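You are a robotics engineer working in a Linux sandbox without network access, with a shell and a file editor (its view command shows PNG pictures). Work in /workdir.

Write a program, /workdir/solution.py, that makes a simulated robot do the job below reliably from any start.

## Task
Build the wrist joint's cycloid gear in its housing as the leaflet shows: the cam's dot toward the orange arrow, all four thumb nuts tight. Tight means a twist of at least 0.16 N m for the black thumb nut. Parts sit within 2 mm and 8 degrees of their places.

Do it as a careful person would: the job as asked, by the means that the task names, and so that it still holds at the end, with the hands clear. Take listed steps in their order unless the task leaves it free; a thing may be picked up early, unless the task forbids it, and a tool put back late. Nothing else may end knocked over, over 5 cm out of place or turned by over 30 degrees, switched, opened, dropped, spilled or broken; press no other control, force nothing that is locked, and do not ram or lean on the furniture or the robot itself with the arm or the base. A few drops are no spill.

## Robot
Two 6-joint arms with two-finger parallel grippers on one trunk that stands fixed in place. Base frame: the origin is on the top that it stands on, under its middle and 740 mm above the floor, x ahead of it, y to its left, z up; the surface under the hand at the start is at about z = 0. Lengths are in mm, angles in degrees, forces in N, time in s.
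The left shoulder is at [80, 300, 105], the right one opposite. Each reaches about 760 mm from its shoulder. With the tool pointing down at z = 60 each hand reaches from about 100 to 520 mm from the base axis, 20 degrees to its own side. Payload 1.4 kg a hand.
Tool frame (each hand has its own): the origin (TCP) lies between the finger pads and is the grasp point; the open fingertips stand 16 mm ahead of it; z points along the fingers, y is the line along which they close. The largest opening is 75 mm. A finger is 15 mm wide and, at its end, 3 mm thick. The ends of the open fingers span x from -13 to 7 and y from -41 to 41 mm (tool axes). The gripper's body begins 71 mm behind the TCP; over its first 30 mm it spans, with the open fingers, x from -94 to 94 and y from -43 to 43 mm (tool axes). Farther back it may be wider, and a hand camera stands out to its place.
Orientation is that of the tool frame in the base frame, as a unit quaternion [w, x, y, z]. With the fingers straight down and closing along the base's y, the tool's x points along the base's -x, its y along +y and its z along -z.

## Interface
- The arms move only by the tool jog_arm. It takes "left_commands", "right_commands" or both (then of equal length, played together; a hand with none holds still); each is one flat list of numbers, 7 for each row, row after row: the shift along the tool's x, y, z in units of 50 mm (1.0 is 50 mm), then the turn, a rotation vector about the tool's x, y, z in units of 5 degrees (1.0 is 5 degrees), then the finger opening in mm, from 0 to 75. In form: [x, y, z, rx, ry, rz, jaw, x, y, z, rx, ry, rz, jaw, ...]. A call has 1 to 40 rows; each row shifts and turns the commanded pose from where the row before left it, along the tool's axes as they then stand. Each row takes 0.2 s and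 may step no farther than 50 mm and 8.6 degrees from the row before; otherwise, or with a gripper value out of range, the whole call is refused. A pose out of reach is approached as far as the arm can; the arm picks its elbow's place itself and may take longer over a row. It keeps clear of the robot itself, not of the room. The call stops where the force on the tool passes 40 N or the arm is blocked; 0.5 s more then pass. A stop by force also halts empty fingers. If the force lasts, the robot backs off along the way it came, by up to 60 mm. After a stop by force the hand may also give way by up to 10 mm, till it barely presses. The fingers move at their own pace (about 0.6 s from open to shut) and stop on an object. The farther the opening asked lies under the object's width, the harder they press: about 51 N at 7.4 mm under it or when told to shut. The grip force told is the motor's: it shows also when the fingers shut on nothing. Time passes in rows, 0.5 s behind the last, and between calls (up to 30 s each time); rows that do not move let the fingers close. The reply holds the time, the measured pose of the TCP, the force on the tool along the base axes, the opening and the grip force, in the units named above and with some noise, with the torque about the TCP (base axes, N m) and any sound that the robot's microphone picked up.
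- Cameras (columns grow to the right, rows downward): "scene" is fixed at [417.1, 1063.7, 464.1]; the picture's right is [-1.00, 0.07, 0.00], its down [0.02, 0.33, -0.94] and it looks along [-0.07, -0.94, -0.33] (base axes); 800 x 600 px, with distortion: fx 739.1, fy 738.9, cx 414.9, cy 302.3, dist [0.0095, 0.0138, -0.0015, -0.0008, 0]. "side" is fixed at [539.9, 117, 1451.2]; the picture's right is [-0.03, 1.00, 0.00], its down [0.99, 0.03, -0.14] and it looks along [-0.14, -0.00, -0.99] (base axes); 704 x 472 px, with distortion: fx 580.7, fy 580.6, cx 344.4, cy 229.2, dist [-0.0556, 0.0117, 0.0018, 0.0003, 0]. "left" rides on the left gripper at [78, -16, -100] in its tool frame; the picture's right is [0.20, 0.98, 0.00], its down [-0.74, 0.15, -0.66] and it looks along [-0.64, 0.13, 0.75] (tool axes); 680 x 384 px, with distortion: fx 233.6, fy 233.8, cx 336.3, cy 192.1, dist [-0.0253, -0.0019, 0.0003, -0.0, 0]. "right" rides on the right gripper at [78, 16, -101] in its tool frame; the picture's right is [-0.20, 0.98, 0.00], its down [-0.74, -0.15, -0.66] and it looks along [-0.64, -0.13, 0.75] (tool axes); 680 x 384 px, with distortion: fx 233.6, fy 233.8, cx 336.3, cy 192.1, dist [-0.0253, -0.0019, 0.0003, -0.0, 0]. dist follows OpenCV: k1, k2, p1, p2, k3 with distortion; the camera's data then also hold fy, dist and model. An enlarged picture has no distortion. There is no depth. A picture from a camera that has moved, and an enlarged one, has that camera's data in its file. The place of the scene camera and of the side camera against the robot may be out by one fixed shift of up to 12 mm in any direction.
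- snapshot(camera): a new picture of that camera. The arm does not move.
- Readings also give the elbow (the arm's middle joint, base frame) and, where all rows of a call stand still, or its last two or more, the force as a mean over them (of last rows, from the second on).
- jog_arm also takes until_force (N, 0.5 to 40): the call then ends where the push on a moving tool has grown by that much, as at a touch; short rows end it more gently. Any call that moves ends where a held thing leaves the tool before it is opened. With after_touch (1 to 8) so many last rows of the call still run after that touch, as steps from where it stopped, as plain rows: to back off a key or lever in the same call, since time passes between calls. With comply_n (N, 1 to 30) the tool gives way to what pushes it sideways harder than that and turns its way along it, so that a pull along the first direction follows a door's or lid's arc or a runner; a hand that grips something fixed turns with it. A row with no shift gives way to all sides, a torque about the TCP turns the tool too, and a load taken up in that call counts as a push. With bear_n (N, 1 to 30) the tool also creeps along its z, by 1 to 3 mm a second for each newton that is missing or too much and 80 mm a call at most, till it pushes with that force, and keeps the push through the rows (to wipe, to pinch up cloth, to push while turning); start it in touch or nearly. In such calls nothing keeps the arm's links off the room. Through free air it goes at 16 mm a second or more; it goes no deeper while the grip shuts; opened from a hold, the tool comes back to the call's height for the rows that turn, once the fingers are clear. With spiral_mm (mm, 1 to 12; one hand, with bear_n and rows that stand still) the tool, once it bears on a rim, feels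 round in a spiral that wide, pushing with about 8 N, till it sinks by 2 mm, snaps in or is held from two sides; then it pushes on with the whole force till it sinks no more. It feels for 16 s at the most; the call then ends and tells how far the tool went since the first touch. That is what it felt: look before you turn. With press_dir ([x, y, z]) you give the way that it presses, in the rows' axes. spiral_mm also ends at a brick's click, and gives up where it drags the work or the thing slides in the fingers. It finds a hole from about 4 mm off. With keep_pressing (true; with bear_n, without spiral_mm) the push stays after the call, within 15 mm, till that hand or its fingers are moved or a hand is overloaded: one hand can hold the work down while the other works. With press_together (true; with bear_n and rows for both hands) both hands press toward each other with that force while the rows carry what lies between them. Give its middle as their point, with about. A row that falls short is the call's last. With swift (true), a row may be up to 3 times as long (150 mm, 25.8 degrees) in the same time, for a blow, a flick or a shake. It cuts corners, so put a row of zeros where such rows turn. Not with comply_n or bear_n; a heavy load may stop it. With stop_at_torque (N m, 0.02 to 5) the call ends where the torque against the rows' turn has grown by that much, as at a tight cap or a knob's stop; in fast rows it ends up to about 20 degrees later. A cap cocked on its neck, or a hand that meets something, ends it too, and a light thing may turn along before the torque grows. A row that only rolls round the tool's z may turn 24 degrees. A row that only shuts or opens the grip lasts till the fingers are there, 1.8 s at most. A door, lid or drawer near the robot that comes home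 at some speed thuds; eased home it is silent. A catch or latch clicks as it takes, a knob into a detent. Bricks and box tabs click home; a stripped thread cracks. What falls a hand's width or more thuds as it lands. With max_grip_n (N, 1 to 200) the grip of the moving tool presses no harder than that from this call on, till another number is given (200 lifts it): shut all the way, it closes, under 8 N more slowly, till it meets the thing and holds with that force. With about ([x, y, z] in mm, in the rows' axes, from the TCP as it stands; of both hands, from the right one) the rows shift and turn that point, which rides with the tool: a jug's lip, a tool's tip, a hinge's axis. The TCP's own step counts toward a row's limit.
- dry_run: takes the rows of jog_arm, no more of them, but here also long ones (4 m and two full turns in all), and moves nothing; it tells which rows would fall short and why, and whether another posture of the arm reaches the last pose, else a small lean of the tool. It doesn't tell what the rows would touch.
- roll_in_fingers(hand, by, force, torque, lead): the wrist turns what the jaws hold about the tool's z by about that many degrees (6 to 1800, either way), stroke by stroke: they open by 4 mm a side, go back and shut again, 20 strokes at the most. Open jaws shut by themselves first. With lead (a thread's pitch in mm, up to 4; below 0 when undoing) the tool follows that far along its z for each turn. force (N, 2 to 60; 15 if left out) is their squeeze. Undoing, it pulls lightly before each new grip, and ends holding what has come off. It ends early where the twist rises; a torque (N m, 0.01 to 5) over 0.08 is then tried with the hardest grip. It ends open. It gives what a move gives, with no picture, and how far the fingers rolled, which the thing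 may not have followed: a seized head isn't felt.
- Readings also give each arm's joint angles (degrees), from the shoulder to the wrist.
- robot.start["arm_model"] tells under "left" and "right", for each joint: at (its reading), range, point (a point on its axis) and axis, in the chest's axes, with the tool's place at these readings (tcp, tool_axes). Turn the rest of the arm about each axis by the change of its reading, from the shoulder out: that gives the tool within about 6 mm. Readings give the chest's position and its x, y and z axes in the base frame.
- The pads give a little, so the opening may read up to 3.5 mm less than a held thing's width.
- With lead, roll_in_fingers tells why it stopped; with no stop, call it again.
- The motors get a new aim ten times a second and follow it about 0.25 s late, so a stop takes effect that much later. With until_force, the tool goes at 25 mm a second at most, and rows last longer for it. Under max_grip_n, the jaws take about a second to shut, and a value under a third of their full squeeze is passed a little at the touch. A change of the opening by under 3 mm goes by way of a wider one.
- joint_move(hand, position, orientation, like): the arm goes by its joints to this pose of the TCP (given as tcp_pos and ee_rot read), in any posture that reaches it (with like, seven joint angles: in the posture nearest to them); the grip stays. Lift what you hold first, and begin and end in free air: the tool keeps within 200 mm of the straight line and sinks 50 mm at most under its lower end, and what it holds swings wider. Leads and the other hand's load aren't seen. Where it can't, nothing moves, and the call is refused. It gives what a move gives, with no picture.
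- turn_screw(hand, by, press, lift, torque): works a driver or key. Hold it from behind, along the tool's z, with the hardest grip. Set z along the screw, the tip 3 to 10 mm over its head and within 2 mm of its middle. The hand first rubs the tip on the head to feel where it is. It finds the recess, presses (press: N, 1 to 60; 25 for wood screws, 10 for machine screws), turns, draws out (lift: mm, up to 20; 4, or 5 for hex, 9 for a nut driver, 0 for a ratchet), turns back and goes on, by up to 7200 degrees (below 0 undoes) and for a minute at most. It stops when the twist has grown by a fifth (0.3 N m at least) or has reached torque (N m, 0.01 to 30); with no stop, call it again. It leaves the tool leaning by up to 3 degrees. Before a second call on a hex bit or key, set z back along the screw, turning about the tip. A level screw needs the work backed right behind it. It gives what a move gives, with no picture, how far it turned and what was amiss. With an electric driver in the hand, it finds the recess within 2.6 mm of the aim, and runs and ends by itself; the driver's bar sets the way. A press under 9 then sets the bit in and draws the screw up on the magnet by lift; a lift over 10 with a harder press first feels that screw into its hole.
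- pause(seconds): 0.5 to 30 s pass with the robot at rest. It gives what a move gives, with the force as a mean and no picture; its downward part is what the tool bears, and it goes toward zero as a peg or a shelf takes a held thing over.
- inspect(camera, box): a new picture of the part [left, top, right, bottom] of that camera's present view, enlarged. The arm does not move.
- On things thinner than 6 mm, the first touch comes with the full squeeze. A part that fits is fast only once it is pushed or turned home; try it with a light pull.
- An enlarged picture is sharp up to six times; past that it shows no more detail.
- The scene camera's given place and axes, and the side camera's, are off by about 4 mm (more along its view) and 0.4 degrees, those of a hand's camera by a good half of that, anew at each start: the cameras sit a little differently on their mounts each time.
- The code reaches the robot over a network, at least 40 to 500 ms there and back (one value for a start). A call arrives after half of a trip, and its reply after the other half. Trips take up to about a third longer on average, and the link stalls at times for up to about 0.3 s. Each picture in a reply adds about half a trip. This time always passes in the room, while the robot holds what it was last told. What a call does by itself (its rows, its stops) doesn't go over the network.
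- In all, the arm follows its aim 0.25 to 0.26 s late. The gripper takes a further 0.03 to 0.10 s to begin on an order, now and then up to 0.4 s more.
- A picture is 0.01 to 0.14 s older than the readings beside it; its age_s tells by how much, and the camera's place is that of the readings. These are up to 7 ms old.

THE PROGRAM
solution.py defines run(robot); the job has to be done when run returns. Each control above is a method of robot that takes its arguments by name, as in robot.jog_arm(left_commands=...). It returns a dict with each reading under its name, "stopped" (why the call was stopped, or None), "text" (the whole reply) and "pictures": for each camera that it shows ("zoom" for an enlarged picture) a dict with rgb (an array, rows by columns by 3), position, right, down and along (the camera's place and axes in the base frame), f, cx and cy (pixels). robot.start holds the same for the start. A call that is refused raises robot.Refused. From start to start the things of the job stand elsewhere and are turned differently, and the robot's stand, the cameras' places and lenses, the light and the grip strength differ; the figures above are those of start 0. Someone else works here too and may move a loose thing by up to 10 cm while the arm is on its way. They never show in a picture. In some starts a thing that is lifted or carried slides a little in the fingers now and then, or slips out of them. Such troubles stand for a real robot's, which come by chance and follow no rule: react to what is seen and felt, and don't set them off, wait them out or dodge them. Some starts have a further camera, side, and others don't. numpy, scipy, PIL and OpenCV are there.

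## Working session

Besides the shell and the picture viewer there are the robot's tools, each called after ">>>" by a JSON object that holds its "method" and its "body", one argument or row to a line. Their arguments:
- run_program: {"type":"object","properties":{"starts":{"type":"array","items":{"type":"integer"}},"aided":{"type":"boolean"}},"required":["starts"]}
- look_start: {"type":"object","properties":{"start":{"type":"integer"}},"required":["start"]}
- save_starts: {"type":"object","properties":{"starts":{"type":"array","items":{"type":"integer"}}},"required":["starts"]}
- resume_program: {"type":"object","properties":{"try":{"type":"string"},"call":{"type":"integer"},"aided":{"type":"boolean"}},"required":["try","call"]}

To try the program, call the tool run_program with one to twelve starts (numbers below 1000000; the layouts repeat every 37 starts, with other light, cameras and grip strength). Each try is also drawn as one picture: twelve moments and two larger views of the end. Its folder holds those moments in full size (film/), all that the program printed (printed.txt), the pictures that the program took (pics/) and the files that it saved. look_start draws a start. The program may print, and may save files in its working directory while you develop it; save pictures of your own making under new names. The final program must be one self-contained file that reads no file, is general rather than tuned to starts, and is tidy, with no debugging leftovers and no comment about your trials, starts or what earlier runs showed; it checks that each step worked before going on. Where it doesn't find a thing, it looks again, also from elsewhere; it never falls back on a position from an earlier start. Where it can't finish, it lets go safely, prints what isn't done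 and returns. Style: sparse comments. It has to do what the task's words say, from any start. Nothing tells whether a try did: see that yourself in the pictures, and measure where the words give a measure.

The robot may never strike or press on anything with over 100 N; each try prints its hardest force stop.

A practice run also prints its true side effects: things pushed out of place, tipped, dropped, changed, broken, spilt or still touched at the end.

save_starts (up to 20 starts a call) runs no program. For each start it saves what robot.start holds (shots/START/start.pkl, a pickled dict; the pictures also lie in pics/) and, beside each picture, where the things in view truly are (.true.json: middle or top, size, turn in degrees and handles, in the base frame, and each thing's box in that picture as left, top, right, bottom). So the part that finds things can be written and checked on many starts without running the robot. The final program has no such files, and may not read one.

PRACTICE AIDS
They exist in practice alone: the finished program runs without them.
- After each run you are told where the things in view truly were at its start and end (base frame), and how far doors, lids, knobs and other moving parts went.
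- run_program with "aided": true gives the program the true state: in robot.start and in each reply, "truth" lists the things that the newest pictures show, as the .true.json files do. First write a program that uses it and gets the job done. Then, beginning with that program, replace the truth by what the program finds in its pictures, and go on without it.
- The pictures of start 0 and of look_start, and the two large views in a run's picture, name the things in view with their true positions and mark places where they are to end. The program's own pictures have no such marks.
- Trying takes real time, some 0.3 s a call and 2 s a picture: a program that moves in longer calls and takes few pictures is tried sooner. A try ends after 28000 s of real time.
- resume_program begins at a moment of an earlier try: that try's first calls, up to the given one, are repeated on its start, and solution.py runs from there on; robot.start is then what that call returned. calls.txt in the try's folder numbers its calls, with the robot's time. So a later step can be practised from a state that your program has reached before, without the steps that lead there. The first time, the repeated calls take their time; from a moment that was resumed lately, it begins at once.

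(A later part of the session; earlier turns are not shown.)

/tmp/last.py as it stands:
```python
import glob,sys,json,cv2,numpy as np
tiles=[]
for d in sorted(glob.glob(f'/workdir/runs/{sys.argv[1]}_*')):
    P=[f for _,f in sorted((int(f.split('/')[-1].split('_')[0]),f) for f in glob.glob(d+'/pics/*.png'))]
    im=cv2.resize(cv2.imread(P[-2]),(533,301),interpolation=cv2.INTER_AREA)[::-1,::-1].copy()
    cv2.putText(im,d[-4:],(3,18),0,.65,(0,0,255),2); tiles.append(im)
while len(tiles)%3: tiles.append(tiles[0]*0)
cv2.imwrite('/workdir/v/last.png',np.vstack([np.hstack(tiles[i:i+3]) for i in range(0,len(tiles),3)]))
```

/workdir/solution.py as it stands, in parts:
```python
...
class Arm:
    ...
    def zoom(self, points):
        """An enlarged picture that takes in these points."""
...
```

>>> {"method": "run_program", "body": {
  "starts": [1025,1026,1027,1028,1029,1030,1031,1032,1033,1034,1035,1036]
}}

```text
start 1025: the program ran to its end; ended at 2037 s after 1582 calls; force stops 0; side effects: none; picture: runs/039_start1025/film.png
truly, at the start (base frame, mm): eccentric cam middle [400.0, 210.0, 9.0], turned 23.0 degrees; bronze roller middle [667.0, 349.0, 8.0], turned -76.0 degrees; bronze roller middle [292.0, 296.0, 8.0], turned -114.0 degrees; bronze roller middle [557.0, 291.0, 8.0], turned -58.0 degrees; bronze roller middle [447.0, 250.0, 8.0], turned 2.0 degrees; bronze roller middle [545.0, 82.0, 8.0], turned 30.0 degrees; bronze roller middle [484.0, 118.0, 8.0], turned -140.0 degrees; bronze roller middle [556.0, 362.0, 8.0], turned -16.0 degrees; bronze roller middle [365.0, 262.0, 8.0], turned -20.0 degrees; cycloid disc middle [527.0, 163.0, 12.0], turned 35.0 degrees; output flange middle [283.0, -227.0, 20.0], turned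 165.0 degrees; ball bearing middle [258.0, 1.0, 5.0], turned -57.0 degrees; gear cover middle [318.0, -85.0, 11.0], turned -132.0 degrees; black thumb nut middle [306.0, 138.0, 8.0], turned 95.0 degrees; black thumb nut middle [174.0, 86.0, 8.0], turned -48.0 degrees; black thumb nut middle [321.0, -321.0, 8.0], turned -40.0 degrees
truly, at the end (base frame, mm): eccentric cam middle [391.0, 87.0, 65.0], turned -134.0 degrees; bronze roller middle [357.0, 89.0, 64.0], turned -130.0 degrees; bronze roller middle [418.0, 114.0, 64.0], turned -148.0 degrees; bronze roller middle [393.0, 124.0, 64.0], turned -73.0 degrees; bronze roller middle [418.0, 63.0, 64.0], turned -23.0 degrees; bronze roller middle [393.0, 52.0, 64.0], turned 54.0 degrees; bronze roller middle [367.0, 63.0, 64.0], turned -6.0 degrees; bronze roller middle [367.0, 114.0, 64.0], turned -60.0 degrees; bronze roller middle [429.0, 88.0, 64.0], turned 31.0 degrees; cycloid disc middle [390.0, 86.0, 68.0], turned 19.0 degrees; output flange middle [392.0, 89.0, 94.0], turned -136.0 degrees; ball bearing middle [393.0, 89.0, 90.0], turned -32.0 degrees; gear cover middle [393.0, 89.0, 97.0], turned -45.0 degrees; black thumb nut middle [392.0, 18.0, 101.0], turned 60.0 degrees; black thumb nut middle [463.0, 88.0, 101.0], turned -76.0 degrees; black thumb nut middle [322.0, 88.0, 101.0], turned -13.0 degrees
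The gear is built.

start 1026: the program ran to its end; ended at 1939 s after 1480 calls; force stops 0; side effects: none; picture: runs/039_start1026/film.png
truly, at the start (base frame, mm): eccentric cam middle [145.0, 109.0, 9.0], turned -14.0 degrees; bronze roller middle [308.0, 264.0, 8.0], turned 5.0 degrees; bronze roller middle [225.0, 20.0, 8.0], turned -142.0 degrees; bronze roller middle [248.0, 241.0, 8.0], turned 92.0 degrees; bronze roller middle [241.0, 188.0, 8.0], turned -49.0 degrees; bronze roller middle [308.0, -127.0, 8.0], turned 76.0 degrees; bronze roller middle [301.0, 66.0, 8.0], turned 175.0 degrees; bronze roller middle [288.0, -185.0, 8.0], turned 21.0 degrees; bronze roller middle [257.0, -103.0, 8.0], turned 94.0 degrees; cycloid disc middle [53.0, 98.0, 12.0], turned -28.0 degrees; output flange middle [602.0, -346.0, 20.0], turned 59.0 degrees; ball bearing middle [753.0, -270.0, 5.0], turned -139.0 degrees; gear cover middle [486.0, -199.0, 11.0], turned -92.0 degrees; black thumb nut middle [625.0, -224.0, 8.0], turned -133.0 degrees; black thumb nut middle [278.0, -310.0, 8.0], turned 69.0 degrees; black thumb nut middle [675.0, -154.0, 8.0], turned 84.0 degrees
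truly, at the end (base frame, mm): eccentric cam middle [373.0, -69.0, 65.0], turned -45.0 degrees; bronze roller middle [372.0, -103.0, 64.0], turned -40.0 degrees; bronze roller middle [346.0, -41.0, 64.0], turned -167.0 degrees; bronze roller middle [346.0, -93.0, 64.0], turned 37.0 degrees; bronze roller middle [335.0, -67.0, 64.0], turned -35.0 degrees; bronze roller middle [397.0, -93.0, 64.0], turned 71.0 degrees; bronze roller middle [371.0, -31.0, 64.0], turned -170.0 degrees; bronze roller middle [397.0, -41.0, 64.0], turned 35.0 degrees; bronze roller middle [408.0, -67.0, 64.0], turned 70.0 degrees; cycloid disc middle [374.0, -68.0, 68.0], turned -97.0 degrees; output flange middle [371.0, -67.0, 94.0], turned 109.0 degrees; ball bearing middle [371.0, -67.0, 90.0], turned -123.0 degrees; gear cover middle [371.0, -66.0, 97.0], turned -135.0 degrees; black thumb nut middle [301.0, -67.0, 101.0], turned -127.0 degrees; black thumb nut middle [442.0, -67.0, 101.0], turned 69.0 degrees; black thumb nut middle [371.0, 4.0, 101.0], turned 73.0 degrees
The gear is built.

start 1027: the program ran to its end; ended at 1790 s after 1509 calls; force stops 0; side effects: none; picture: runs/039_start1027/film.png
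truly, at the start (base frame, mm): eccentric cam middle [160.0, 185.0, 9.0], turned -28.0 degrees; bronze roller middle [204.0, 58.0, 8.0], turned -157.0 degrees; bronze roller middle [294.0, 102.0, 8.0], turned 149.0 degrees; bronze roller middle [87.0, -10.0, 8.0], turned 4.0 degrees; bronze roller middle [340.0, 273.0, 8.0], turned -106.0 degrees; bronze roller middle [303.0, 54.0, 8.0], turned 47.0 degrees; bronze roller middle [292.0, 146.0, 8.0], turned -41.0 degrees; bronze roller middle [403.0, 58.0, 8.0], turned 79.0 degrees; bronze roller middle [256.0, 71.0, 8.0], turned -81.0 degrees; cycloid disc middle [232.0, -88.0, 12.0], turned -156.0 degrees; output flange middle [408.0, -255.0, 20.0], turned -63.0 degrees; ball bearing middle [769.0, -174.0, 5.0], turned 75.0 degrees; gear cover middle [534.0, -154.0, 11.0], turned 134.0 degrees; black thumb nut middle [491.0, -447.0, 8.0], turned 54.0 degrees; black thumb nut middle [492.0, -23.0, 8.0], turned -97.0 degrees; black thumb nut middle [485.0, -282.0, 8.0], turned -177.0 degrees
truly, at the end (base frame, mm): eccentric cam middle [373.0, -69.0, 65.0], turned -45.0 degrees; bronze roller middle [346.0, -41.0, 64.0], turned 177.0 degrees; bronze roller middle [371.0, -31.0, 64.0], turned 124.0 degrees; bronze roller middle [346.0, -93.0, 64.0], turned -41.0 degrees; bronze roller middle [408.0, -67.0, 64.0], turned 25.0 degrees; bronze roller middle [335.0, -67.0, 64.0], turned -66.0 degrees; bronze roller middle [397.0, -93.0, 64.0], turned 65.0 degrees; bronze roller middle [397.0, -42.0, 64.0], turned -107.0 degrees; cycloid disc middle [373.0, -67.0, 68.0], turned -96.0 degrees; output flange middle [371.0, -67.0, 94.0], turned -45.0 degrees; ball bearing middle [372.0, -67.0, 90.0], turned 112.0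 degrees; gear cover middle [372.0, -67.0, 97.0], turned 135.0 degrees; black thumb nut middle [371.0, -138.0, 101.0], turned 67.0 degrees; black thumb nut middle [442.0, -67.0, 101.0], turned -126.0 degrees; black thumb nut middle [301.0, -67.0, 101.0], turned -172.0 degrees; black thumb nut middle [371.0, 4.0, 101.0], turned 121.0 degrees
The gear is built.

start 1028: the program ran to its end; ended at 1844 s after 1483 calls; force stops 0; side effects: none; picture: runs/039_start1028/film.png
truly, at the start (base frame, mm): eccentric cam middle [454.0, -62.0, 9.0], turned -44.0 degrees; bronze roller middle [231.0, 66.0, 8.0], turned 129.0 degrees; bronze roller middle [140.0, 69.0, 8.0], turned -105.0 degrees; bronze roller middle [275.0, 43.0, 8.0], turned -50.0 degrees; bronze roller middle [397.0, 6.0, 8.0], turned 144.0 degrees; bronze roller middle [221.0, -133.0, 8.0], turned -36.0 degrees; bronze roller middle [334.0, 14.0, 8.0], turned -112.0 degrees; bronze roller middle [240.0, -44.0, 8.0], turned -137.0 degrees; bronze roller middle [308.0, -39.0, 8.0], turned -109.0 degrees; cycloid disc middle [165.0, 187.0, 12.0], turned -176.0 degrees; output flange middle [204.0, -253.0, 20.0], turned 179.0 degrees; ball bearing middle [507.0, -509.0, 5.0], turned 9.0 degrees; gear cover middle [472.0, -265.0, 11.0], turned -45.0 degrees; black thumb nut middle [283.0, -381.0, 8.0], turned 178.0 degrees; black thumb nut middle [693.0, -280.0, 8.0], turned 46.0 degrees; black thumb nut middle [408.0, -495.0, 8.0], turned 36.0 degrees
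truly, at the end (base frame, mm): eccentric cam middle [373.0, -140.0, 65.0], turned -44.0 degrees; bronze roller middle [346.0, -163.0, 64.0], turned 94.0 degrees; bronze roller middle [371.0, -174.0, 64.0], turned -170.0 degrees; bronze roller middle [346.0, -113.0, 64.0], turned -84.0 degrees; bronze roller middle [407.0, -138.0, 64.0], turned 129.0 degrees; bronze roller middle [397.0, -112.0, 64.0], turned -49.0 degrees; bronze roller middle [335.0, -138.0, 64.0], turned -139.0 degrees; bronze roller middle [371.0, -102.0, 64.0], turned -172.0 degrees; bronze roller middle [397.0, -164.0, 64.0], turned -134.0 degrees; cycloid disc middle [374.0, -141.0, 68.0], turned 109.0 degrees; output flange middle [372.0, -138.0, 94.0], turned -148.0 degrees; ball bearing middle [372.0, -138.0, 90.0], turned 63.0 degrees; gear cover middle [372.0, -137.0, 97.0], turned -45.0 degrees; black thumb nut middle [442.0, -138.0, 101.0], turned 179.0 degrees; black thumb nut middle [301.0, -138.0, 101.0], turned 43.0 degrees; black thumb nut middle [371.0, -209.0, 101.0], turned -53.0 degrees
Mishap: the thumb nut has left the fingers.
The gear is built.

start 1029: the program ran to its end; ended at 1819 s after 1383 calls; force stops 0; side effects: none; picture: runs/039_start1029/film.png
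truly, at the start (base frame, mm): eccentric cam middle [265.0, 249.0, 9.0], turned 30.0 degrees; bronze roller middle [512.0, 371.0, 8.0], turned 55.0 degrees; bronze roller middle [572.0, 394.0, 8.0], turned -72.0 degrees; bronze roller middle [242.0, 302.0, 8.0], turned 71.0 degrees; bronze roller middle [298.0, 290.0, 8.0], turned -167.0 degrees; bronze roller middle [365.0, 234.0, 8.0], turned -46.0 degrees; bronze roller middle [402.0, 323.0, 8.0], turned 31.0 degrees; bronze roller middle [586.0, 216.0, 8.0], turned -136.0 degrees; bronze roller middle [400.0, 42.0, 8.0], turned 17.0 degrees; cycloid disc middle [215.0, 113.0, 12.0], turned 101.0 degrees; output flange middle [106.0, -129.0, 20.0], turned 178.0 degrees; ball bearing middle [258.0, -246.0, 5.0], turned -60.0 degrees; gear cover middle [283.0, -49.0, 11.0], turned -132.0 degrees; black thumb nut middle [120.0, 49.0, 8.0], turned 173.0 degrees; black thumb nut middle [66.0, -52.0, 8.0], turned 134.0 degrees; black thumb nut middle [427.0, 221.0, 8.0], turned -141.0 degrees
truly, at the end (base frame, mm): eccentric cam middle [355.0, 122.0, 65.0], turned -135.0 degrees; bronze roller middle [332.0, 149.0, 64.0], turned 0.0 degrees; bronze roller middle [321.0, 124.0, 64.0], turned -97.0 degrees; bronze roller middle [383.0, 149.0, 64.0], turned 6.0 degrees; bronze roller middle [382.0, 98.0, 64.0], turned 168.0 degrees; bronze roller middle [357.0, 87.0, 64.0], turned -122.0 degrees; bronze roller middle [393.0, 123.0, 64.0], turned 15.0 degrees; bronze roller middle [357.0, 160.0, 64.0], turned -142.0 degrees; bronze roller middle [332.0, 98.0, 64.0], turned 153.0 degrees; cycloid disc middle [356.0, 122.0, 68.0], turned 174.0 degrees; output flange middle [357.0, 124.0, 94.0], turned -135.0 degrees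; ball bearing middle [357.0, 124.0, 90.0], turned -14.0 degrees; gear cover middle [357.0, 124.0, 97.0], turned -45.0 degrees; black thumb nut middle [357.0, 194.0, 101.0], turned -161.0 degrees; black thumb nut middle [286.0, 124.0, 101.0], turned -53.0 degrees; black thumb nut middle [357.0, 53.0, 101.0], turned 162.0 degrees
The gear is built.

start 1030: the program ran to its end; ended at 1584 s after 1298 calls; force stops 0; side effects: none; picture: runs/039_start1030/film.png
truly, at the start (base frame, mm): eccentric cam middle [456.0, 451.0, 9.0], turned 175.0 degrees; bronze roller middle [450.0, 362.0, 8.0], turned -86.0 degrees; bronze roller middle [486.0, 142.0, 8.0], turned 138.0 degrees; bronze roller middle [424.0, 46.0, 8.0], turned -142.0 degrees; bronze roller middle [454.0, 267.0, 8.0], turned -32.0 degrees; bronze roller middle [379.0, 10.0, 8.0], turned -73.0 degrees; bronze roller middle [326.0, 396.0, 8.0], turned 54.0 degrees; bronze roller middle [382.0, 247.0, 8.0], turned -28.0 degrees; bronze roller middle [500.0, 379.0, 8.0], turned 35.0 degrees; cycloid disc middle [611.0, 217.0, 12.0], turned 162.0 degrees; output flange middle [367.0, 332.0, 20.0], turned 54.0 degrees; ball bearing middle [131.0, 38.0, 5.0], turned 29.0 degrees; gear cover middle [273.0, -26.0, 11.0], turned -40.0 degrees; black thumb nut middle [197.0, 48.0, 8.0], turned 54.0 degrees; black thumb nut middle [178.0, 147.0, 8.0], turned 125.0 degrees; black thumb nut middle [148.0, -77.0, 8.0], turned 12.0 degrees
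truly, at the end (base frame, mm): eccentric cam middle [356.0, 122.0, 65.0], turned -134.0 degrees; bronze roller middle [357.0, 160.0, 64.0], turned -122.0 degrees; bronze roller middle [383.0, 98.0, 64.0], turned 113.0 degrees; bronze roller middle [382.0, 150.0, 64.0], turned -66.0 degrees; bronze roller middle [332.0, 149.0, 64.0], turned 19.0 degrees; bronze roller middle [393.0, 124.0, 64.0], turned -22.0 degrees; bronze roller middle [321.0, 124.0, 64.0], turned -21.0 degrees; cycloid disc middle [357.0, 121.0, 68.0], turned 122.0 degrees; output flange middle [357.0, 123.0, 94.0], turned 18.0 degrees; ball bearing middle [357.0, 124.0, 90.0], turned 75.0 degrees; gear cover middle [358.0, 124.0, 97.0], turned 45.0 degrees; black thumb nut middle [357.0, 53.0, 101.0], turned 39.0 degrees; black thumb nut middle [357.0, 194.0, 101.0], turned 117.0 degrees; black thumb nut middle [428.0, 124.0, 101.0], turned 34.0 degrees; black thumb nut middle [286.0, 124.0, 101.0], turned -80.0 degrees; leaflet middle [492.0, -80.0, 133.0], turned -136.0 degrees
The gear is built.

start 1031: the program ran to its end; ended at 2070 s after 1550 calls; force stops 0; side effects: none; picture: runs/039_start1031/film.png
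truly, at the start (base frame, mm): eccentric cam middle [159.0, 98.0, 9.0], turned -150.0 degrees; bronze roller middle [96.0, 64.0, 8.0], turned -39.0 degrees; bronze roller middle [228.0, 207.0, 8.0], turned -172.0 degrees; bronze roller middle [282.0, 160.0, 8.0], turned -20.0 degrees; bronze roller middle [279.0, 17.0, 8.0], turned 117.0 degrees; bronze roller middle [310.0, 138.0, 8.0], turned 142.0 degrees; bronze roller middle [317.0, 102.0, 8.0], turned 137.0 degrees; bronze roller middle [278.0, -73.0, 8.0], turned -104.0 degrees; bronze roller middle [48.0, 146.0, 8.0], turned 11.0 degrees; cycloid disc middle [189.0, -97.0, 12.0], turned 89.0 degrees; output flange middle [285.0, -162.0, 20.0], turned -21.0 degrees; ball bearing middle [403.0, 38.0, 5.0], turned -118.0 degrees; gear cover middle [531.0, -170.0, 11.0], turned 103.0 degrees; black thumb nut middle [708.0, -351.0, 8.0], turned -66.0 degrees; black thumb nut middle [472.0, -18.0, 8.0], turned -10.0 degrees; black thumb nut middle [607.0, -303.0, 8.0], turned 172.0 degrees
truly, at the end (base frame, mm): eccentric cam middle [373.0, -69.0, 65.0], turned -45.0 degrees; bronze roller middle [336.0, -67.0, 64.0], turned 5.0 degrees; bronze roller middle [346.0, -93.0, 64.0], turned 141.0 degrees; bronze roller middle [346.0, -42.0, 64.0], turned -35.0 degrees; bronze roller middle [407.0, -67.0, 64.0], turned 133.0 degrees; bronze roller middle [371.0, -31.0, 64.0], turned 86.0 degrees; bronze roller middle [396.0, -42.0, 64.0], turned 110.0 degrees; bronze roller middle [372.0, -103.0, 64.0], turned -93.0 degrees; cycloid disc middle [374.0, -70.0, 68.0], turned 109.0 degrees; output flange middle [371.0, -67.0, 94.0], turned 7.0 degrees; ball bearing middle [372.0, -67.0, 90.0], turned -123.0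 degrees; gear cover middle [372.0, -67.0, 97.0], turned 135.0 degrees; black thumb nut middle [371.0, 4.0, 101.0], turned -31.0 degrees; black thumb nut middle [442.0, -67.0, 101.0], turned -69.0 degrees; black thumb nut middle [301.0, -67.0, 101.0], turned -174.0 degrees; black thumb nut middle [371.0, -138.0, 101.0], turned -28.0 degrees
Mishap: the right arm cannot reach there.
The gear is built.

start 1032: the program ran to its end; ended at 1762 s after 1234 calls; force stops 0; side effects: none; picture: runs/039_start1032/film.png
truly, at the start (base frame, mm): eccentric cam middle [405.0, 195.0, 9.0], turned 153.0 degrees; bronze roller middle [427.0, 131.0, 8.0], turned -55.0 degrees; bronze roller middle [498.0, 253.0, 8.0], turned 58.0 degrees; bronze roller middle [351.0, 170.0, 8.0], turned -171.0 degrees; bronze roller middle [236.0, 160.0, 8.0], turned 136.0 degrees; bronze roller middle [494.0, 310.0, 8.0], turned -177.0 degrees; bronze roller middle [462.0, 289.0, 8.0], turned -60.0 degrees; bronze roller middle [308.0, 289.0, 8.0], turned 112.0 degrees; bronze roller middle [526.0, 170.0, 8.0], turned -35.0 degrees; cycloid disc middle [230.0, 8.0, 12.0], turned 120.0 degrees; output flange middle [94.0, -80.0, 20.0], turned 122.0 degrees; ball bearing middle [112.0, 34.0, 5.0], turned 113.0 degrees; gear cover middle [283.0, -120.0, 11.0], turned -132.0 degrees; black thumb nut middle [156.0, -134.0, 8.0], turned -156.0 degrees; black thumb nut middle [-2.0, -81.0, 8.0], turned -89.0 degrees; black thumb nut middle [187.0, -223.0, 8.0], turned -106.0 degrees
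truly, at the end (base frame, mm): eccentric cam middle [356.0, 51.0, 65.0], turned -134.0 degrees; bronze roller middle [332.0, 28.0, 64.0], turned -71.0 degrees; bronze roller middle [357.0, 89.0, 64.0], turned 33.0 degrees; bronze roller middle [357.0, 17.0, 64.0], turned 105.0 degrees; bronze roller middle [383.0, 27.0, 64.0], turned 131.0 degrees; bronze roller middle [321.0, 53.0, 64.0], turned 138.0 degrees; bronze roller middle [332.0, 79.0, 64.0], turned -105.0 degrees; bronze roller middle [383.0, 79.0, 64.0], turned 75.0 degrees; bronze roller middle [393.0, 53.0, 64.0], turned -30.0 degrees; cycloid disc middle [357.0, 52.0, 68.0], turned 174.0 degrees; output flange middle [358.0, 53.0, 94.0], turned -135.0 degrees; ball bearing middle [357.0, 53.0, 90.0], turned 148.0 degrees; gear cover middle [357.0, 54.0, 97.0], turned -45.0 degrees; black thumb nut middle [357.0, 124.0, 101.0], turned -147.0 degrees; black thumb nut middle [286.0, 53.0, 101.0], turned -134.0 degrees; black thumb nut middle [428.0, 53.0, 101.0], turned -106.0 degrees
Mishap: the right arm cannot reach there.
The gear is built.

start 1033: the program ran to its end; ended at 2017 s after 1378 calls; force stops 0; side effects: none; picture: runs/039_start1033/film.png
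truly, at the start (base frame, mm): eccentric cam middle [419.0, 305.0, 9.0], turned 168.0 degrees; bronze roller middle [439.0, 134.0, 8.0], turned -86.0 degrees; bronze roller middle [458.0, 168.0, 8.0], turned -78.0 degrees; bronze roller middle [292.0, 267.0, 8.0], turned 134.0 degrees; bronze roller middle [301.0, 146.0, 8.0], turned 29.0 degrees; bronze roller middle [247.0, 210.0, 8.0], turned 76.0 degrees; bronze roller middle [591.0, 270.0, 8.0], turned 138.0 degrees; bronze roller middle [413.0, 178.0, 8.0], turned -89.0 degrees; bronze roller middle [478.0, 39.0, 8.0], turned -67.0 degrees; cycloid disc middle [728.0, 70.0, 12.0], turned 48.0 degrees; output flange middle [251.0, 84.0, 20.0], turned 46.0 degrees; ball bearing middle [8.0, -111.0, 5.0], turned 78.0 degrees; gear cover middle [299.0, -86.0, 11.0], turned -133.0 degrees; black thumb nut middle [171.0, -170.0, 8.0], turned 11.0 degrees; black thumb nut middle [136.0, 93.0, 8.0], turned 175.0 degrees; black thumb nut middle [154.0, -32.0, 8.0], turned -46.0 degrees
truly, at the end (base frame, mm): eccentric cam middle [355.0, 51.0, 65.0], turned -134.0 degrees; bronze roller middle [357.0, 17.0, 64.0], turned -50.0 degrees; bronze roller middle [383.0, 78.0, 64.0], turned -113.0 degrees; bronze roller middle [332.0, 78.0, 64.0], turned 80.0 degrees; bronze roller middle [331.0, 28.0, 64.0], turned 4.0 degrees; bronze roller middle [357.0, 89.0, 64.0], turned 61.0 degrees; bronze roller middle [321.0, 53.0, 64.0], turned 122.0 degrees; bronze roller middle [393.0, 53.0, 64.0], turned -84.0 degrees; bronze roller middle [383.0, 27.0, 64.0], turned -102.0 degrees; cycloid disc middle [354.0, 51.0, 68.0], turned 19.0 degrees; output flange middle [357.0, 53.0, 94.0], turned 71.0 degrees; ball bearing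 middle [358.0, 53.0, 90.0], turned -167.0 degrees; gear cover middle [358.0, 53.0, 97.0], turned -45.0 degrees; black thumb nut middle [428.0, 53.0, 101.0], turned 2.0 degrees; black thumb nut middle [357.0, 124.0, 101.0], turned -172.0 degrees; black thumb nut middle [357.0, -18.0, 101.0], turned -98.0 degrees
The gear is built.

start 1034: the program ran to its end; ended at 1752 s after 1240 calls; force stops 0; side effects: none; picture: runs/039_start1034/film.png
truly, at the start (base frame, mm): eccentric cam middle [144.0, -187.0, 9.0], turned 22.0 degrees; bronze roller middle [431.0, 131.0, 8.0], turned 179.0 degrees; bronze roller middle [418.0, 57.0, 8.0], turned -154.0 degrees; bronze roller middle [460.0, 31.0, 8.0], turned -151.0 degrees; bronze roller middle [347.0, -35.0, 8.0], turned -98.0 degrees; bronze roller middle [216.0, -209.0, 8.0], turned 105.0 degrees; bronze roller middle [338.0, 17.0, 8.0], turned 45.0 degrees; bronze roller middle [62.0, -75.0, 8.0], turned -122.0 degrees; bronze roller middle [179.0, -142.0, 8.0], turned -34.0 degrees; cycloid disc middle [315.0, 169.0, 12.0], turned -122.0 degrees; output flange middle [168.0, -522.0, 20.0], turned -140.0 degrees; ball bearing middle [409.0, -278.0, 5.0], turned -154.0 degrees; gear cover middle [385.0, -385.0, 11.0], turned -87.0 degrees; black thumb nut middle [191.0, -296.0, 8.0], turned 118.0 degrees; black thumb nut middle [597.0, -522.0, 8.0], turned 123.0 degrees; black thumb nut middle [156.0, -399.0, 8.0], turned -137.0 degrees
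truly, at the end (base frame, mm): eccentric cam middle [315.0, -212.0, 65.0], turned -90.0 degrees; bronze roller middle [289.0, -235.0, 64.0], turned 172.0 degrees; bronze roller middle [289.0, -184.0, 64.0], turned -173.0 degrees; bronze roller middle [315.0, -174.0, 64.0], turned 175.0 degrees; bronze roller middle [351.0, -210.0, 64.0], turned -112.0 degrees; bronze roller middle [315.0, -246.0, 64.0], turned 35.0 degrees; bronze roller middle [340.0, -185.0, 64.0], turned 35.0 degrees; bronze roller middle [279.0, -210.0, 64.0], turned -115.0 degrees; bronze roller middle [340.0, -235.0, 64.0], turned -63.0 degrees; cycloid disc middle [316.0, -212.0, 68.0], turned -142.0 degrees; output flange middle [315.0, -210.0, 94.0], turned -39.0 degrees; ball bearing middle [315.0, -210.0, 90.0], turned -134.0 degrees; gear cover middle [315.0, -210.0, 97.0], turned 0.0 degrees; black thumb nut middle [365.0, -260.0, 101.0], turned 128.0 degrees; black thumb nut middle [265.0, -260.0, 101.0], turned 101.0 degrees; black thumb nut middle [365.0, -160.0, 101.0], turned -138.0 degrees
Mishap: the right arm was stopped: stopped in row 12 (right hand): the held thing left the tool; the commanded pose is now the measured one.
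The gear is built.

start 1035: the program ran to its end; ended at 1747 s after 1288 calls; force stops 0; side effects: none; picture: runs/039_start1035/film.png
truly, at the start (base frame, mm): eccentric cam middle [454.0, 214.0, 9.0], turned 116.0 degrees; bronze roller middle [346.0, 27.0, 8.0], turned -144.0 degrees; bronze roller middle [434.0, 303.0, 8.0], turned 39.0 degrees; bronze roller middle [541.0, 371.0, 8.0], turned -162.0 degrees; bronze roller middle [567.0, 391.0, 8.0], turned -49.0 degrees; bronze roller middle [488.0, 271.0, 8.0], turned 175.0 degrees; bronze roller middle [478.0, 324.0, 8.0], turned 88.0 degrees; bronze roller middle [446.0, 139.0, 8.0], turned 101.0 degrees; bronze roller middle [386.0, 373.0, 8.0], turned -141.0 degrees; cycloid disc middle [260.0, 219.0, 12.0], turned 88.0 degrees; output flange middle [367.0, 265.0, 20.0], turned -40.0 degrees; ball bearing middle [192.0, 61.0, 5.0], turned -54.0 degrees; gear cover middle [248.0, -47.0, 11.0], turned -139.0 degrees; black thumb nut middle [231.0, -192.0, 8.0], turned -1.0 degrees; black thumb nut middle [72.0, -45.0, 8.0], turned -41.0 degrees; black thumb nut middle [116.0, 99.0, 8.0], turned -2.0 degrees
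truly, at the end (base frame, mm): eccentric cam middle [356.0, 122.0, 65.0], turned -135.0 degrees; bronze roller middle [332.0, 98.0, 64.0], turned -170.0 degrees; bronze roller middle [332.0, 149.0, 64.0], turned 173.0 degrees; bronze roller middle [321.0, 124.0, 64.0], turned -93.0 degrees; bronze roller middle [393.0, 124.0, 64.0], turned 170.0 degrees; bronze roller middle [383.0, 149.0, 64.0], turned 39.0 degrees; bronze roller middle [357.0, 87.0, 64.0], turned 128.0 degrees; bronze roller middle [357.0, 160.0, 64.0], turned 171.0 degrees; cycloid disc middle [357.0, 121.0, 68.0], turned 122.0 degrees; output flange middle [357.0, 124.0, 94.0], turned -84.0 degrees; ball bearing middle [357.0, 124.0, 90.0], turned -28.0 degrees; gear cover middle [357.0, 124.0, 97.0], turned -45.0 degrees; black thumb nut middle [286.0, 124.0, 101.0], turned 1.0 degrees; black thumb nut middle [357.0, 194.0, 101.0], turned 18.0 degrees; black thumb nut middle [357.0, 53.0, 101.0], turned 4.0 degrees; black thumb nut middle [428.0, 124.0, 101.0], turned 85.0 degrees
The gear is built.

start 1036: the program ran to its end; ended at 1858 s after 1371 calls; force stops 0; side effects: none; picture: runs/039_start1036/film.png
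truly, at the start (base frame, mm): eccentric cam middle [398.0, 217.0, 9.0], turned 151.0 degrees; bronze roller middle [437.0, 53.0, 8.0], turned 129.0 degrees; bronze roller middle [470.0, 155.0, 8.0], turned -99.0 degrees; bronze roller middle [725.0, 194.0, 8.0], turned -50.0 degrees; bronze roller middle [533.0, 258.0, 8.0], turned -103.0 degrees; bronze roller middle [496.0, 249.0, 8.0], turned -144.0 degrees; bronze roller middle [528.0, 340.0, 8.0], turned 64.0 degrees; bronze roller middle [295.0, 211.0, 8.0], turned -171.0 degrees; bronze roller middle [572.0, 398.0, 8.0], turned -78.0 degrees; cycloid disc middle [265.0, 296.0, 12.0], turned 118.0 degrees; output flange middle [90.0, 129.0, 20.0], turned 153.0 degrees; ball bearing middle [300.0, -251.0, 5.0], turned -135.0 degrees; gear cover middle [257.0, -53.0, 11.0], turned -133.0 degrees; black thumb nut middle [81.0, 27.0, 8.0], turned -90.0 degrees; black thumb nut middle [86.0, -72.0, 8.0], turned 84.0 degrees; black thumb nut middle [232.0, -201.0, 8.0], turned -112.0 degrees
truly, at the end (base frame, mm): eccentric cam middle [355.0, 122.0, 65.0], turned -136.0 degrees; bronze roller middle [331.0, 98.0, 64.0], turned 114.0 degrees; bronze roller middle [383.0, 98.0, 64.0], turned -114.0 degrees; bronze roller middle [321.0, 124.0, 64.0], turned -76.0 degrees; bronze roller middle [382.0, 149.0, 64.0], turned -118.0 degrees; bronze roller middle [393.0, 124.0, 64.0], turned -148.0 degrees; bronze roller middle [357.0, 160.0, 64.0], turned 38.0 degrees; bronze roller middle [357.0, 88.0, 64.0], turned 125.0 degrees; cycloid disc middle [356.0, 121.0, 68.0], turned 122.0 degrees; output flange middle [358.0, 124.0, 94.0], turned 174.0 degrees; ball bearing middle [358.0, 124.0, 90.0], turned -91.0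 degrees; gear cover middle [357.0, 124.0, 97.0], turned -45.0 degrees; black thumb nut middle [357.0, 53.0, 101.0], turned -56.0 degrees; black thumb nut middle [357.0, 194.0, 101.0], turned 52.0 degrees; black thumb nut middle [286.0, 124.0, 101.0], turned -124.0 degrees; black thumb nut middle [428.0, 124.0, 101.0], turned 148.0 degrees
The gear is built.
```

View /workdir/v/a.png

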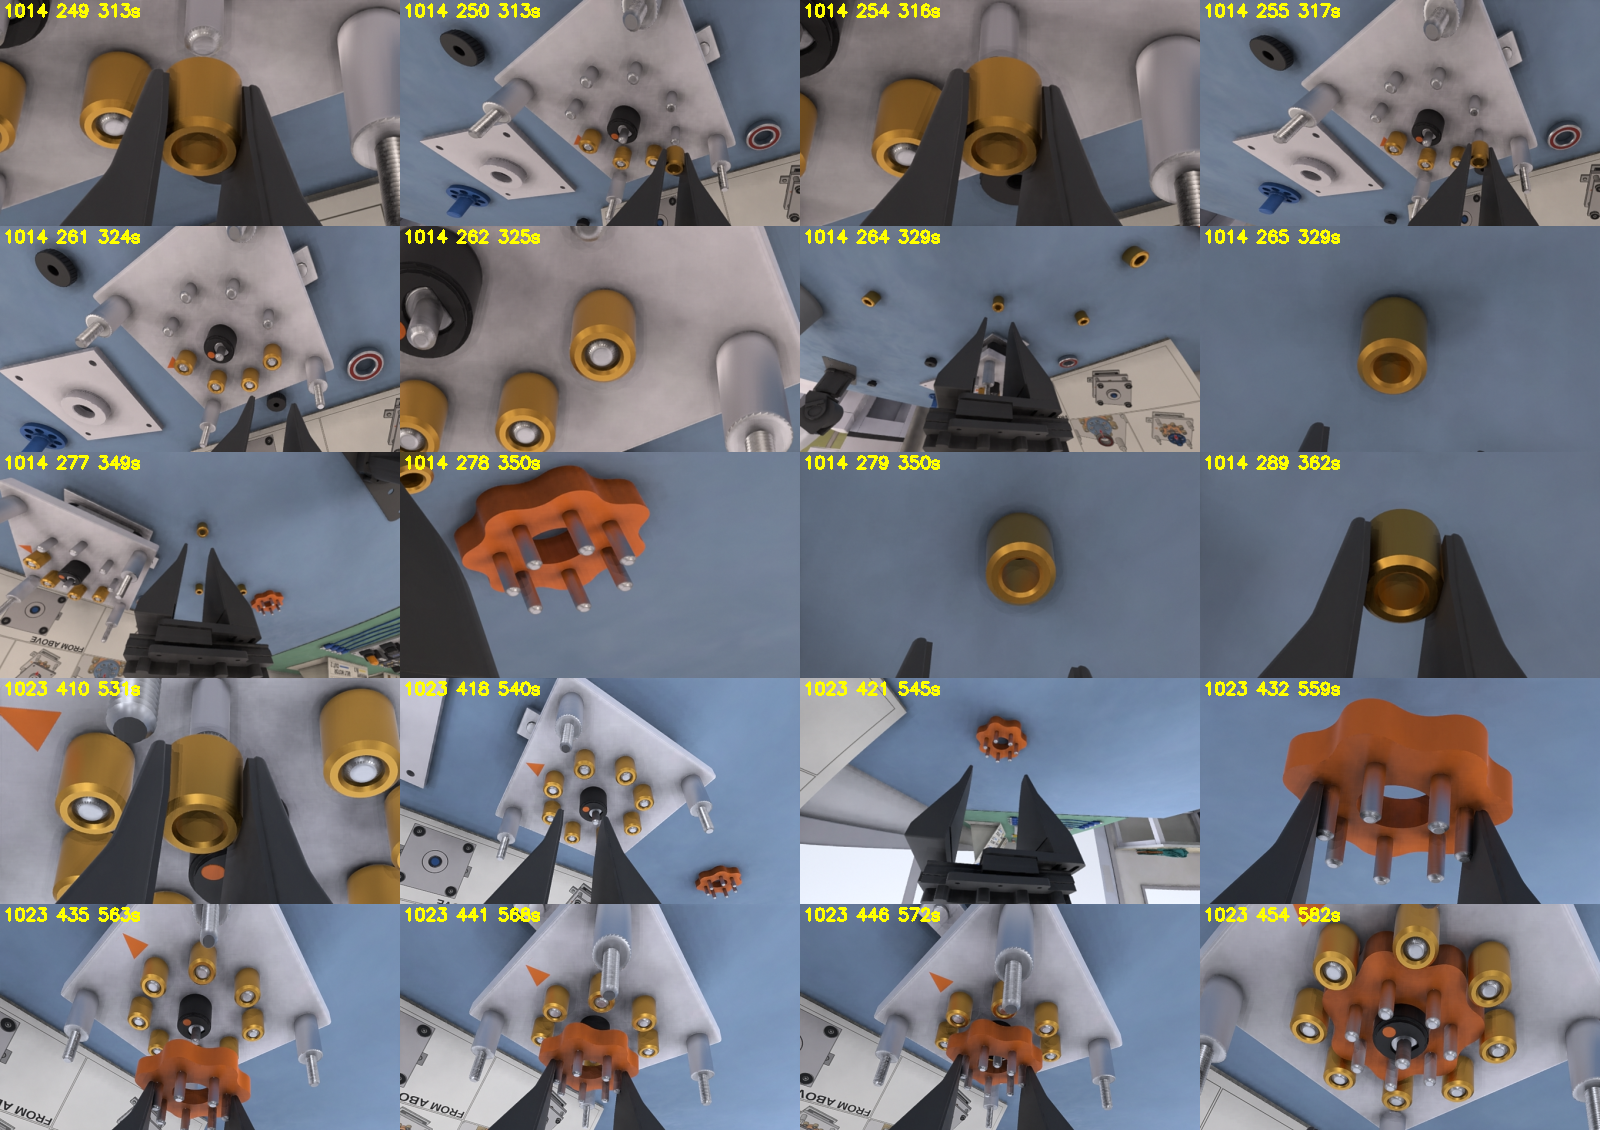

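```bash
cd /workdir && cat > /tmp/discs.py <<'E'
import glob,sys,cv2,numpy as np
tiles=[]
for d in sorted(glob.glob('/workdir/runs/03[89]_*')):
    P=[f for n,f in sorted((int(f.split('/')[-1].split('_')[0]),f) for f in glob.glob(d+'/pics/*zoom.png'))]
    def score(f):
        h,s,v=cv2.split(cv2.cvtColor(cv2.imread(f,cv2.IMREAD_REDUCED_COLOR_4),cv2.COLOR_BGR2HSV))
        o=((h>3)&(h<14)&(s>140)&(v>70)).mean(); g=((h>=16)&(h<30)&(s>130)&(v>70)).mean(); b=((h>100)&(h<120)&(s>150)).mean()
        return min(o,1.3*g)-b
    im=cv2.resize(cv2.imread(max(P,key=score))[:,110:570],(266,222),interpolation=cv2.INTER_AREA)[::-1,::-1].copy()
    cv2.putText(im,d[-4:],(3,18),0,.6,(0,0,255),2); tiles.append(im)
cv2.imwrite('/workdir/v/discs.png',np.vstack([np.hstack(tiles[i:i+6]) for i in range(0,24,6)]))
E
python3 /tmp/discs.py; python3 /tmp/last.py 039; cmp solution.py runs/039_start1036/solution.py && cmp solution.py runs/038_start1013/solution.py && echo "solution.py is the tested file"; grep -n "#" solution.py | grep -v -- "----" | cut -c1-150; sed -n 1,22p solution.py
```

```text
solution.py is the tested file
358:# The housing's frame: origin on top of its plate, x toward the arrow, y toward the leaflet.
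487:    folds: int        # turns about its axis that leave it alike; 0 if it is round
488:    width: float      # between the fingers
489:    tips: tuple       # heights over its foot at which the fingertips may stand, the best first
490:    seats: list       # in the housing's frame
491:    mouth: float      # height of its foot over the plate where it first meets something
492:    lies: tuple       # tilts in degrees at which it can lie after a fall
545:# A finger at steps along the tool's z: how far it flares toward -x and how thick it is.
664:    # Doubts about the joints' zeros, the foot's place and the camera's seat.
679:        self.drags = [0.06]  # the twist of the joints' friction, read anew while a nut runs free
853:        # The readings' error may change only slowly, or the true joints fall behind.
975:        # Till it is calibrated, the camera may look a good deal higher or lower than it is read.
1129:# Spots of the table in the housing's frame; a row of them runs close along each edge of its plate.
1514:        # The shadow in a bore can pass for a black part, so parts of any other colour come first.
1608:    # The disc is taken by two of its pins, as its rim has to go between the rollers.
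1612:        # How far the fingers' ends pass the part's axis, just under its top.
1618:        # With a corner of the cover toward it, the camera still sees two edges of the housing.
1788:# How the hand sidles up to a part that it cannot come down on: how far aside and how high.
1867:        # Gently at first: a part that is caught by its edge would shoot out under the full squeeze.
2049:# Where to aim beside the seat while a part sticks: toward the camera and across, in units of its leeway.
"""Builds the cycloid gear: cam, rollers, disc, flange, bearing, cover and four thumb nuts.

The arms are calibrated on the housing with their own cameras. Every part is found by colour, measured
by fitting its edges, checked in the fingers, set in with a light push and looked at again afterwards.
Lengths are in mm and angles in radians; poses are 4 x 4 matrices.
"""
from contextlib import suppress
from copy import copy
from dataclasses import dataclass
from itertools import product

import cv2
import numpy as np
from scipy.linalg import block_diag
from scipy.sparse.csgraph import dijkstra
from scipy.spatial.transform import Rotation

DEG = np.pi / 180
UP = np.array([0.0, 0.0, 1.0])
norm = np.linalg.norm
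```

View /workdir/v/discs.png

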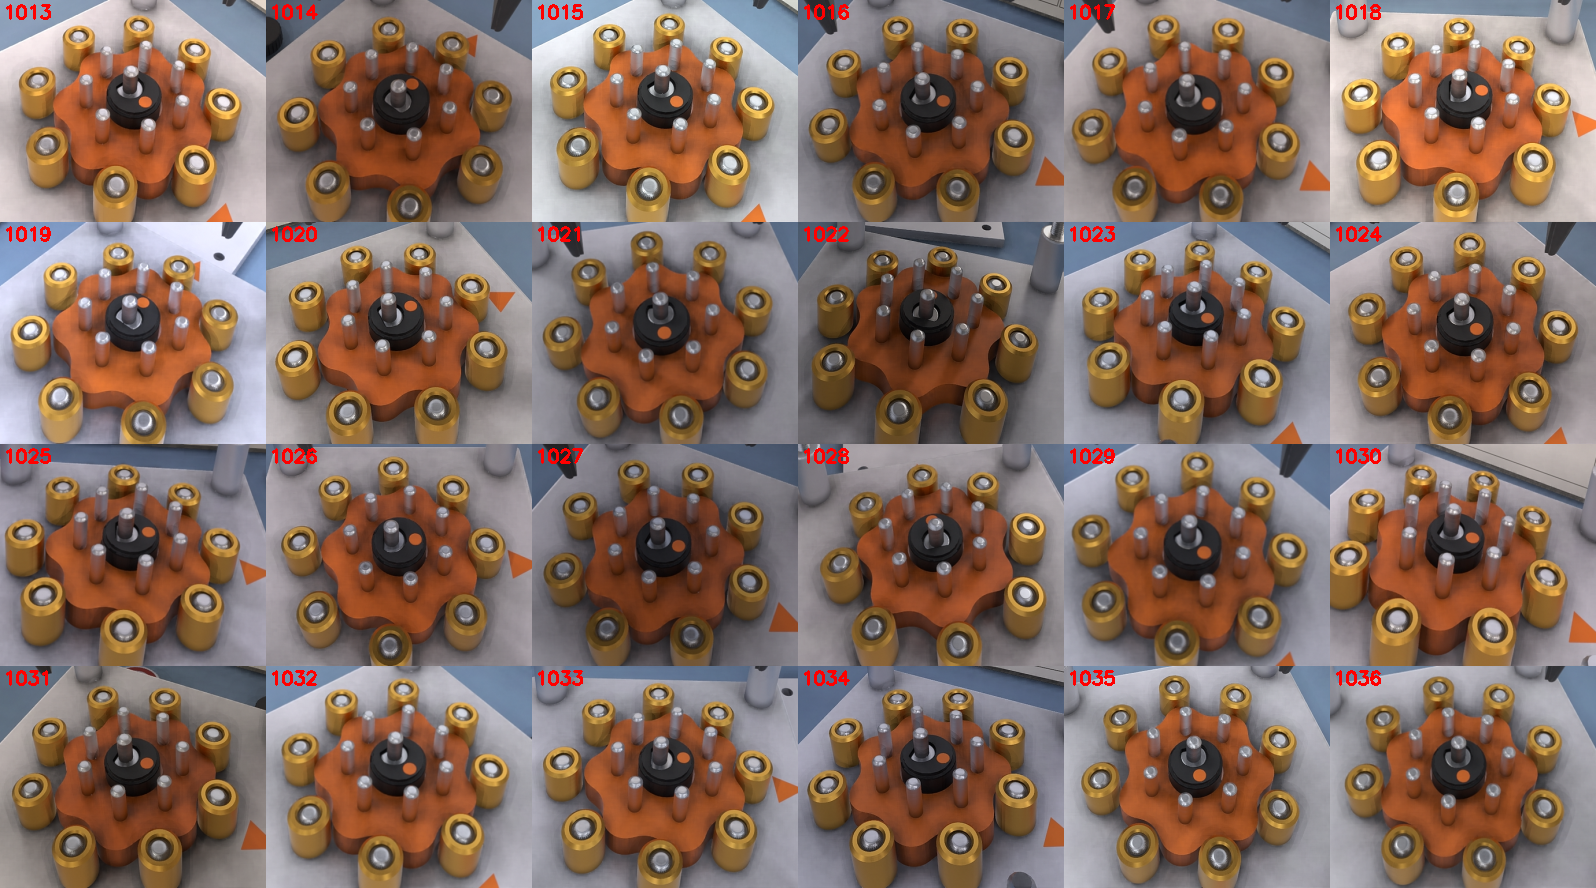

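View /workdir/v/last.png

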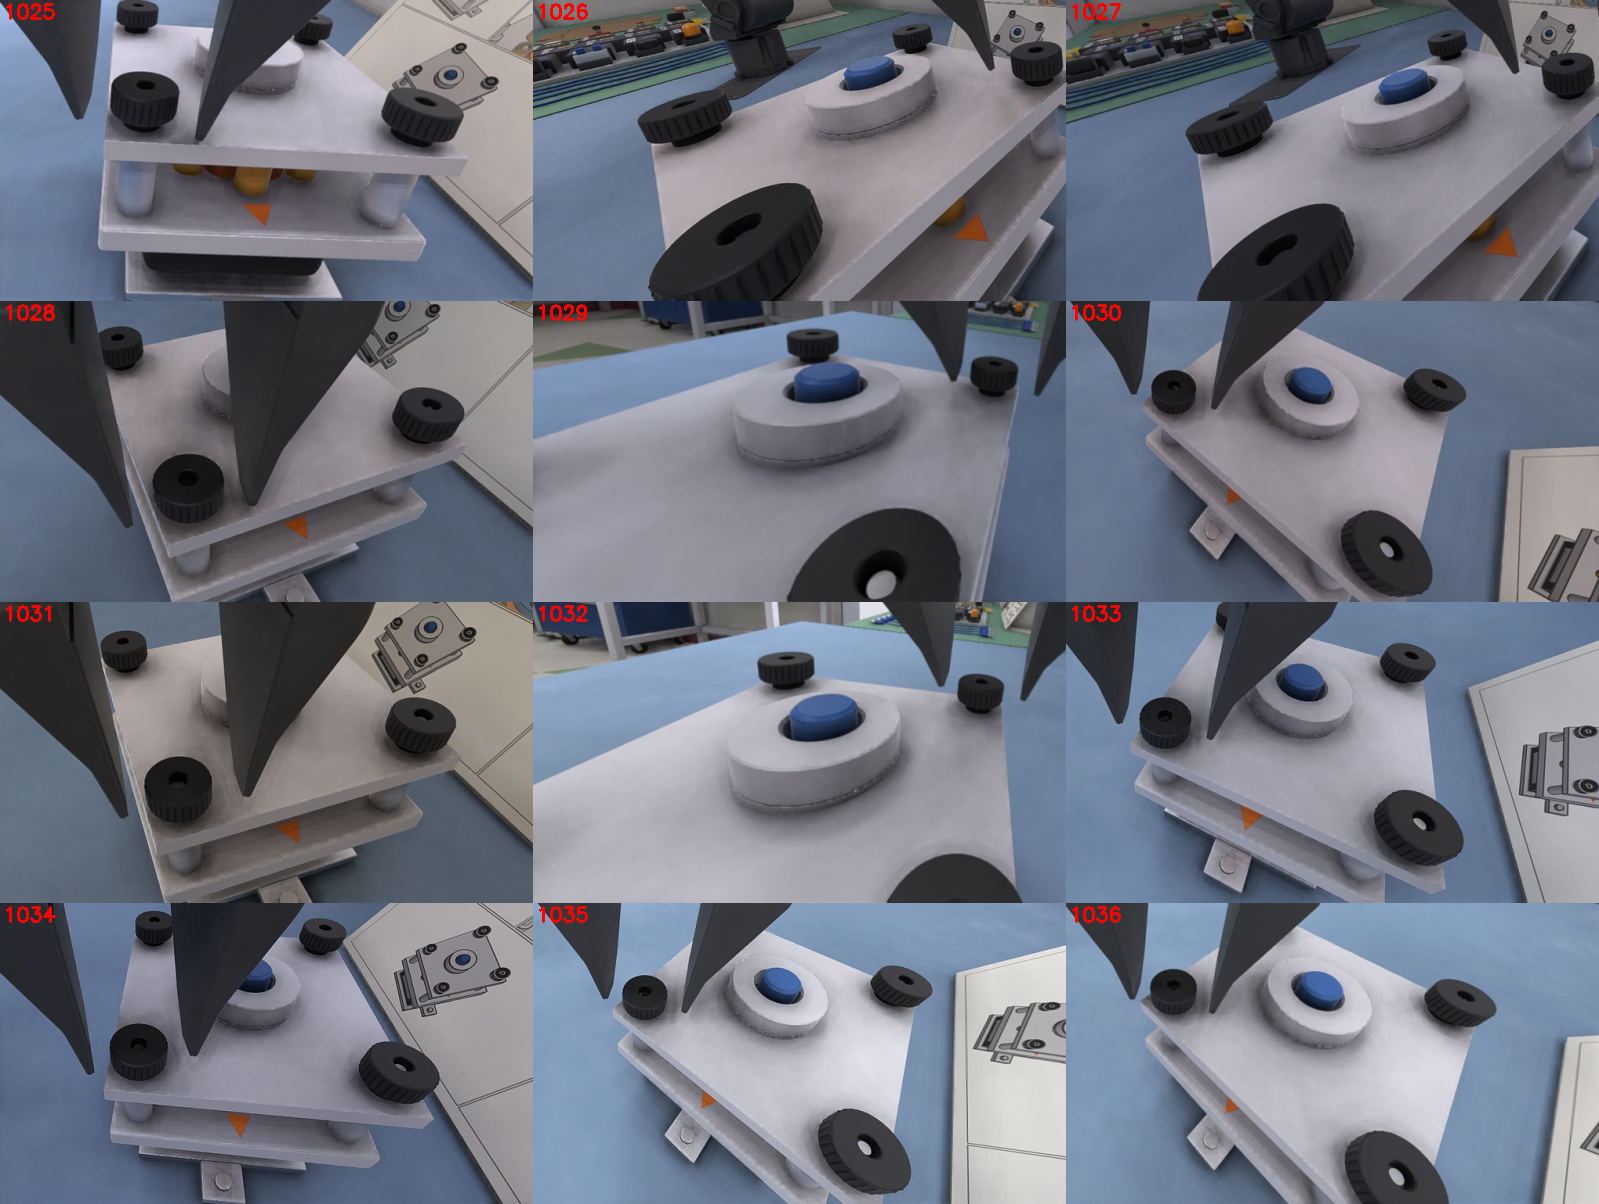

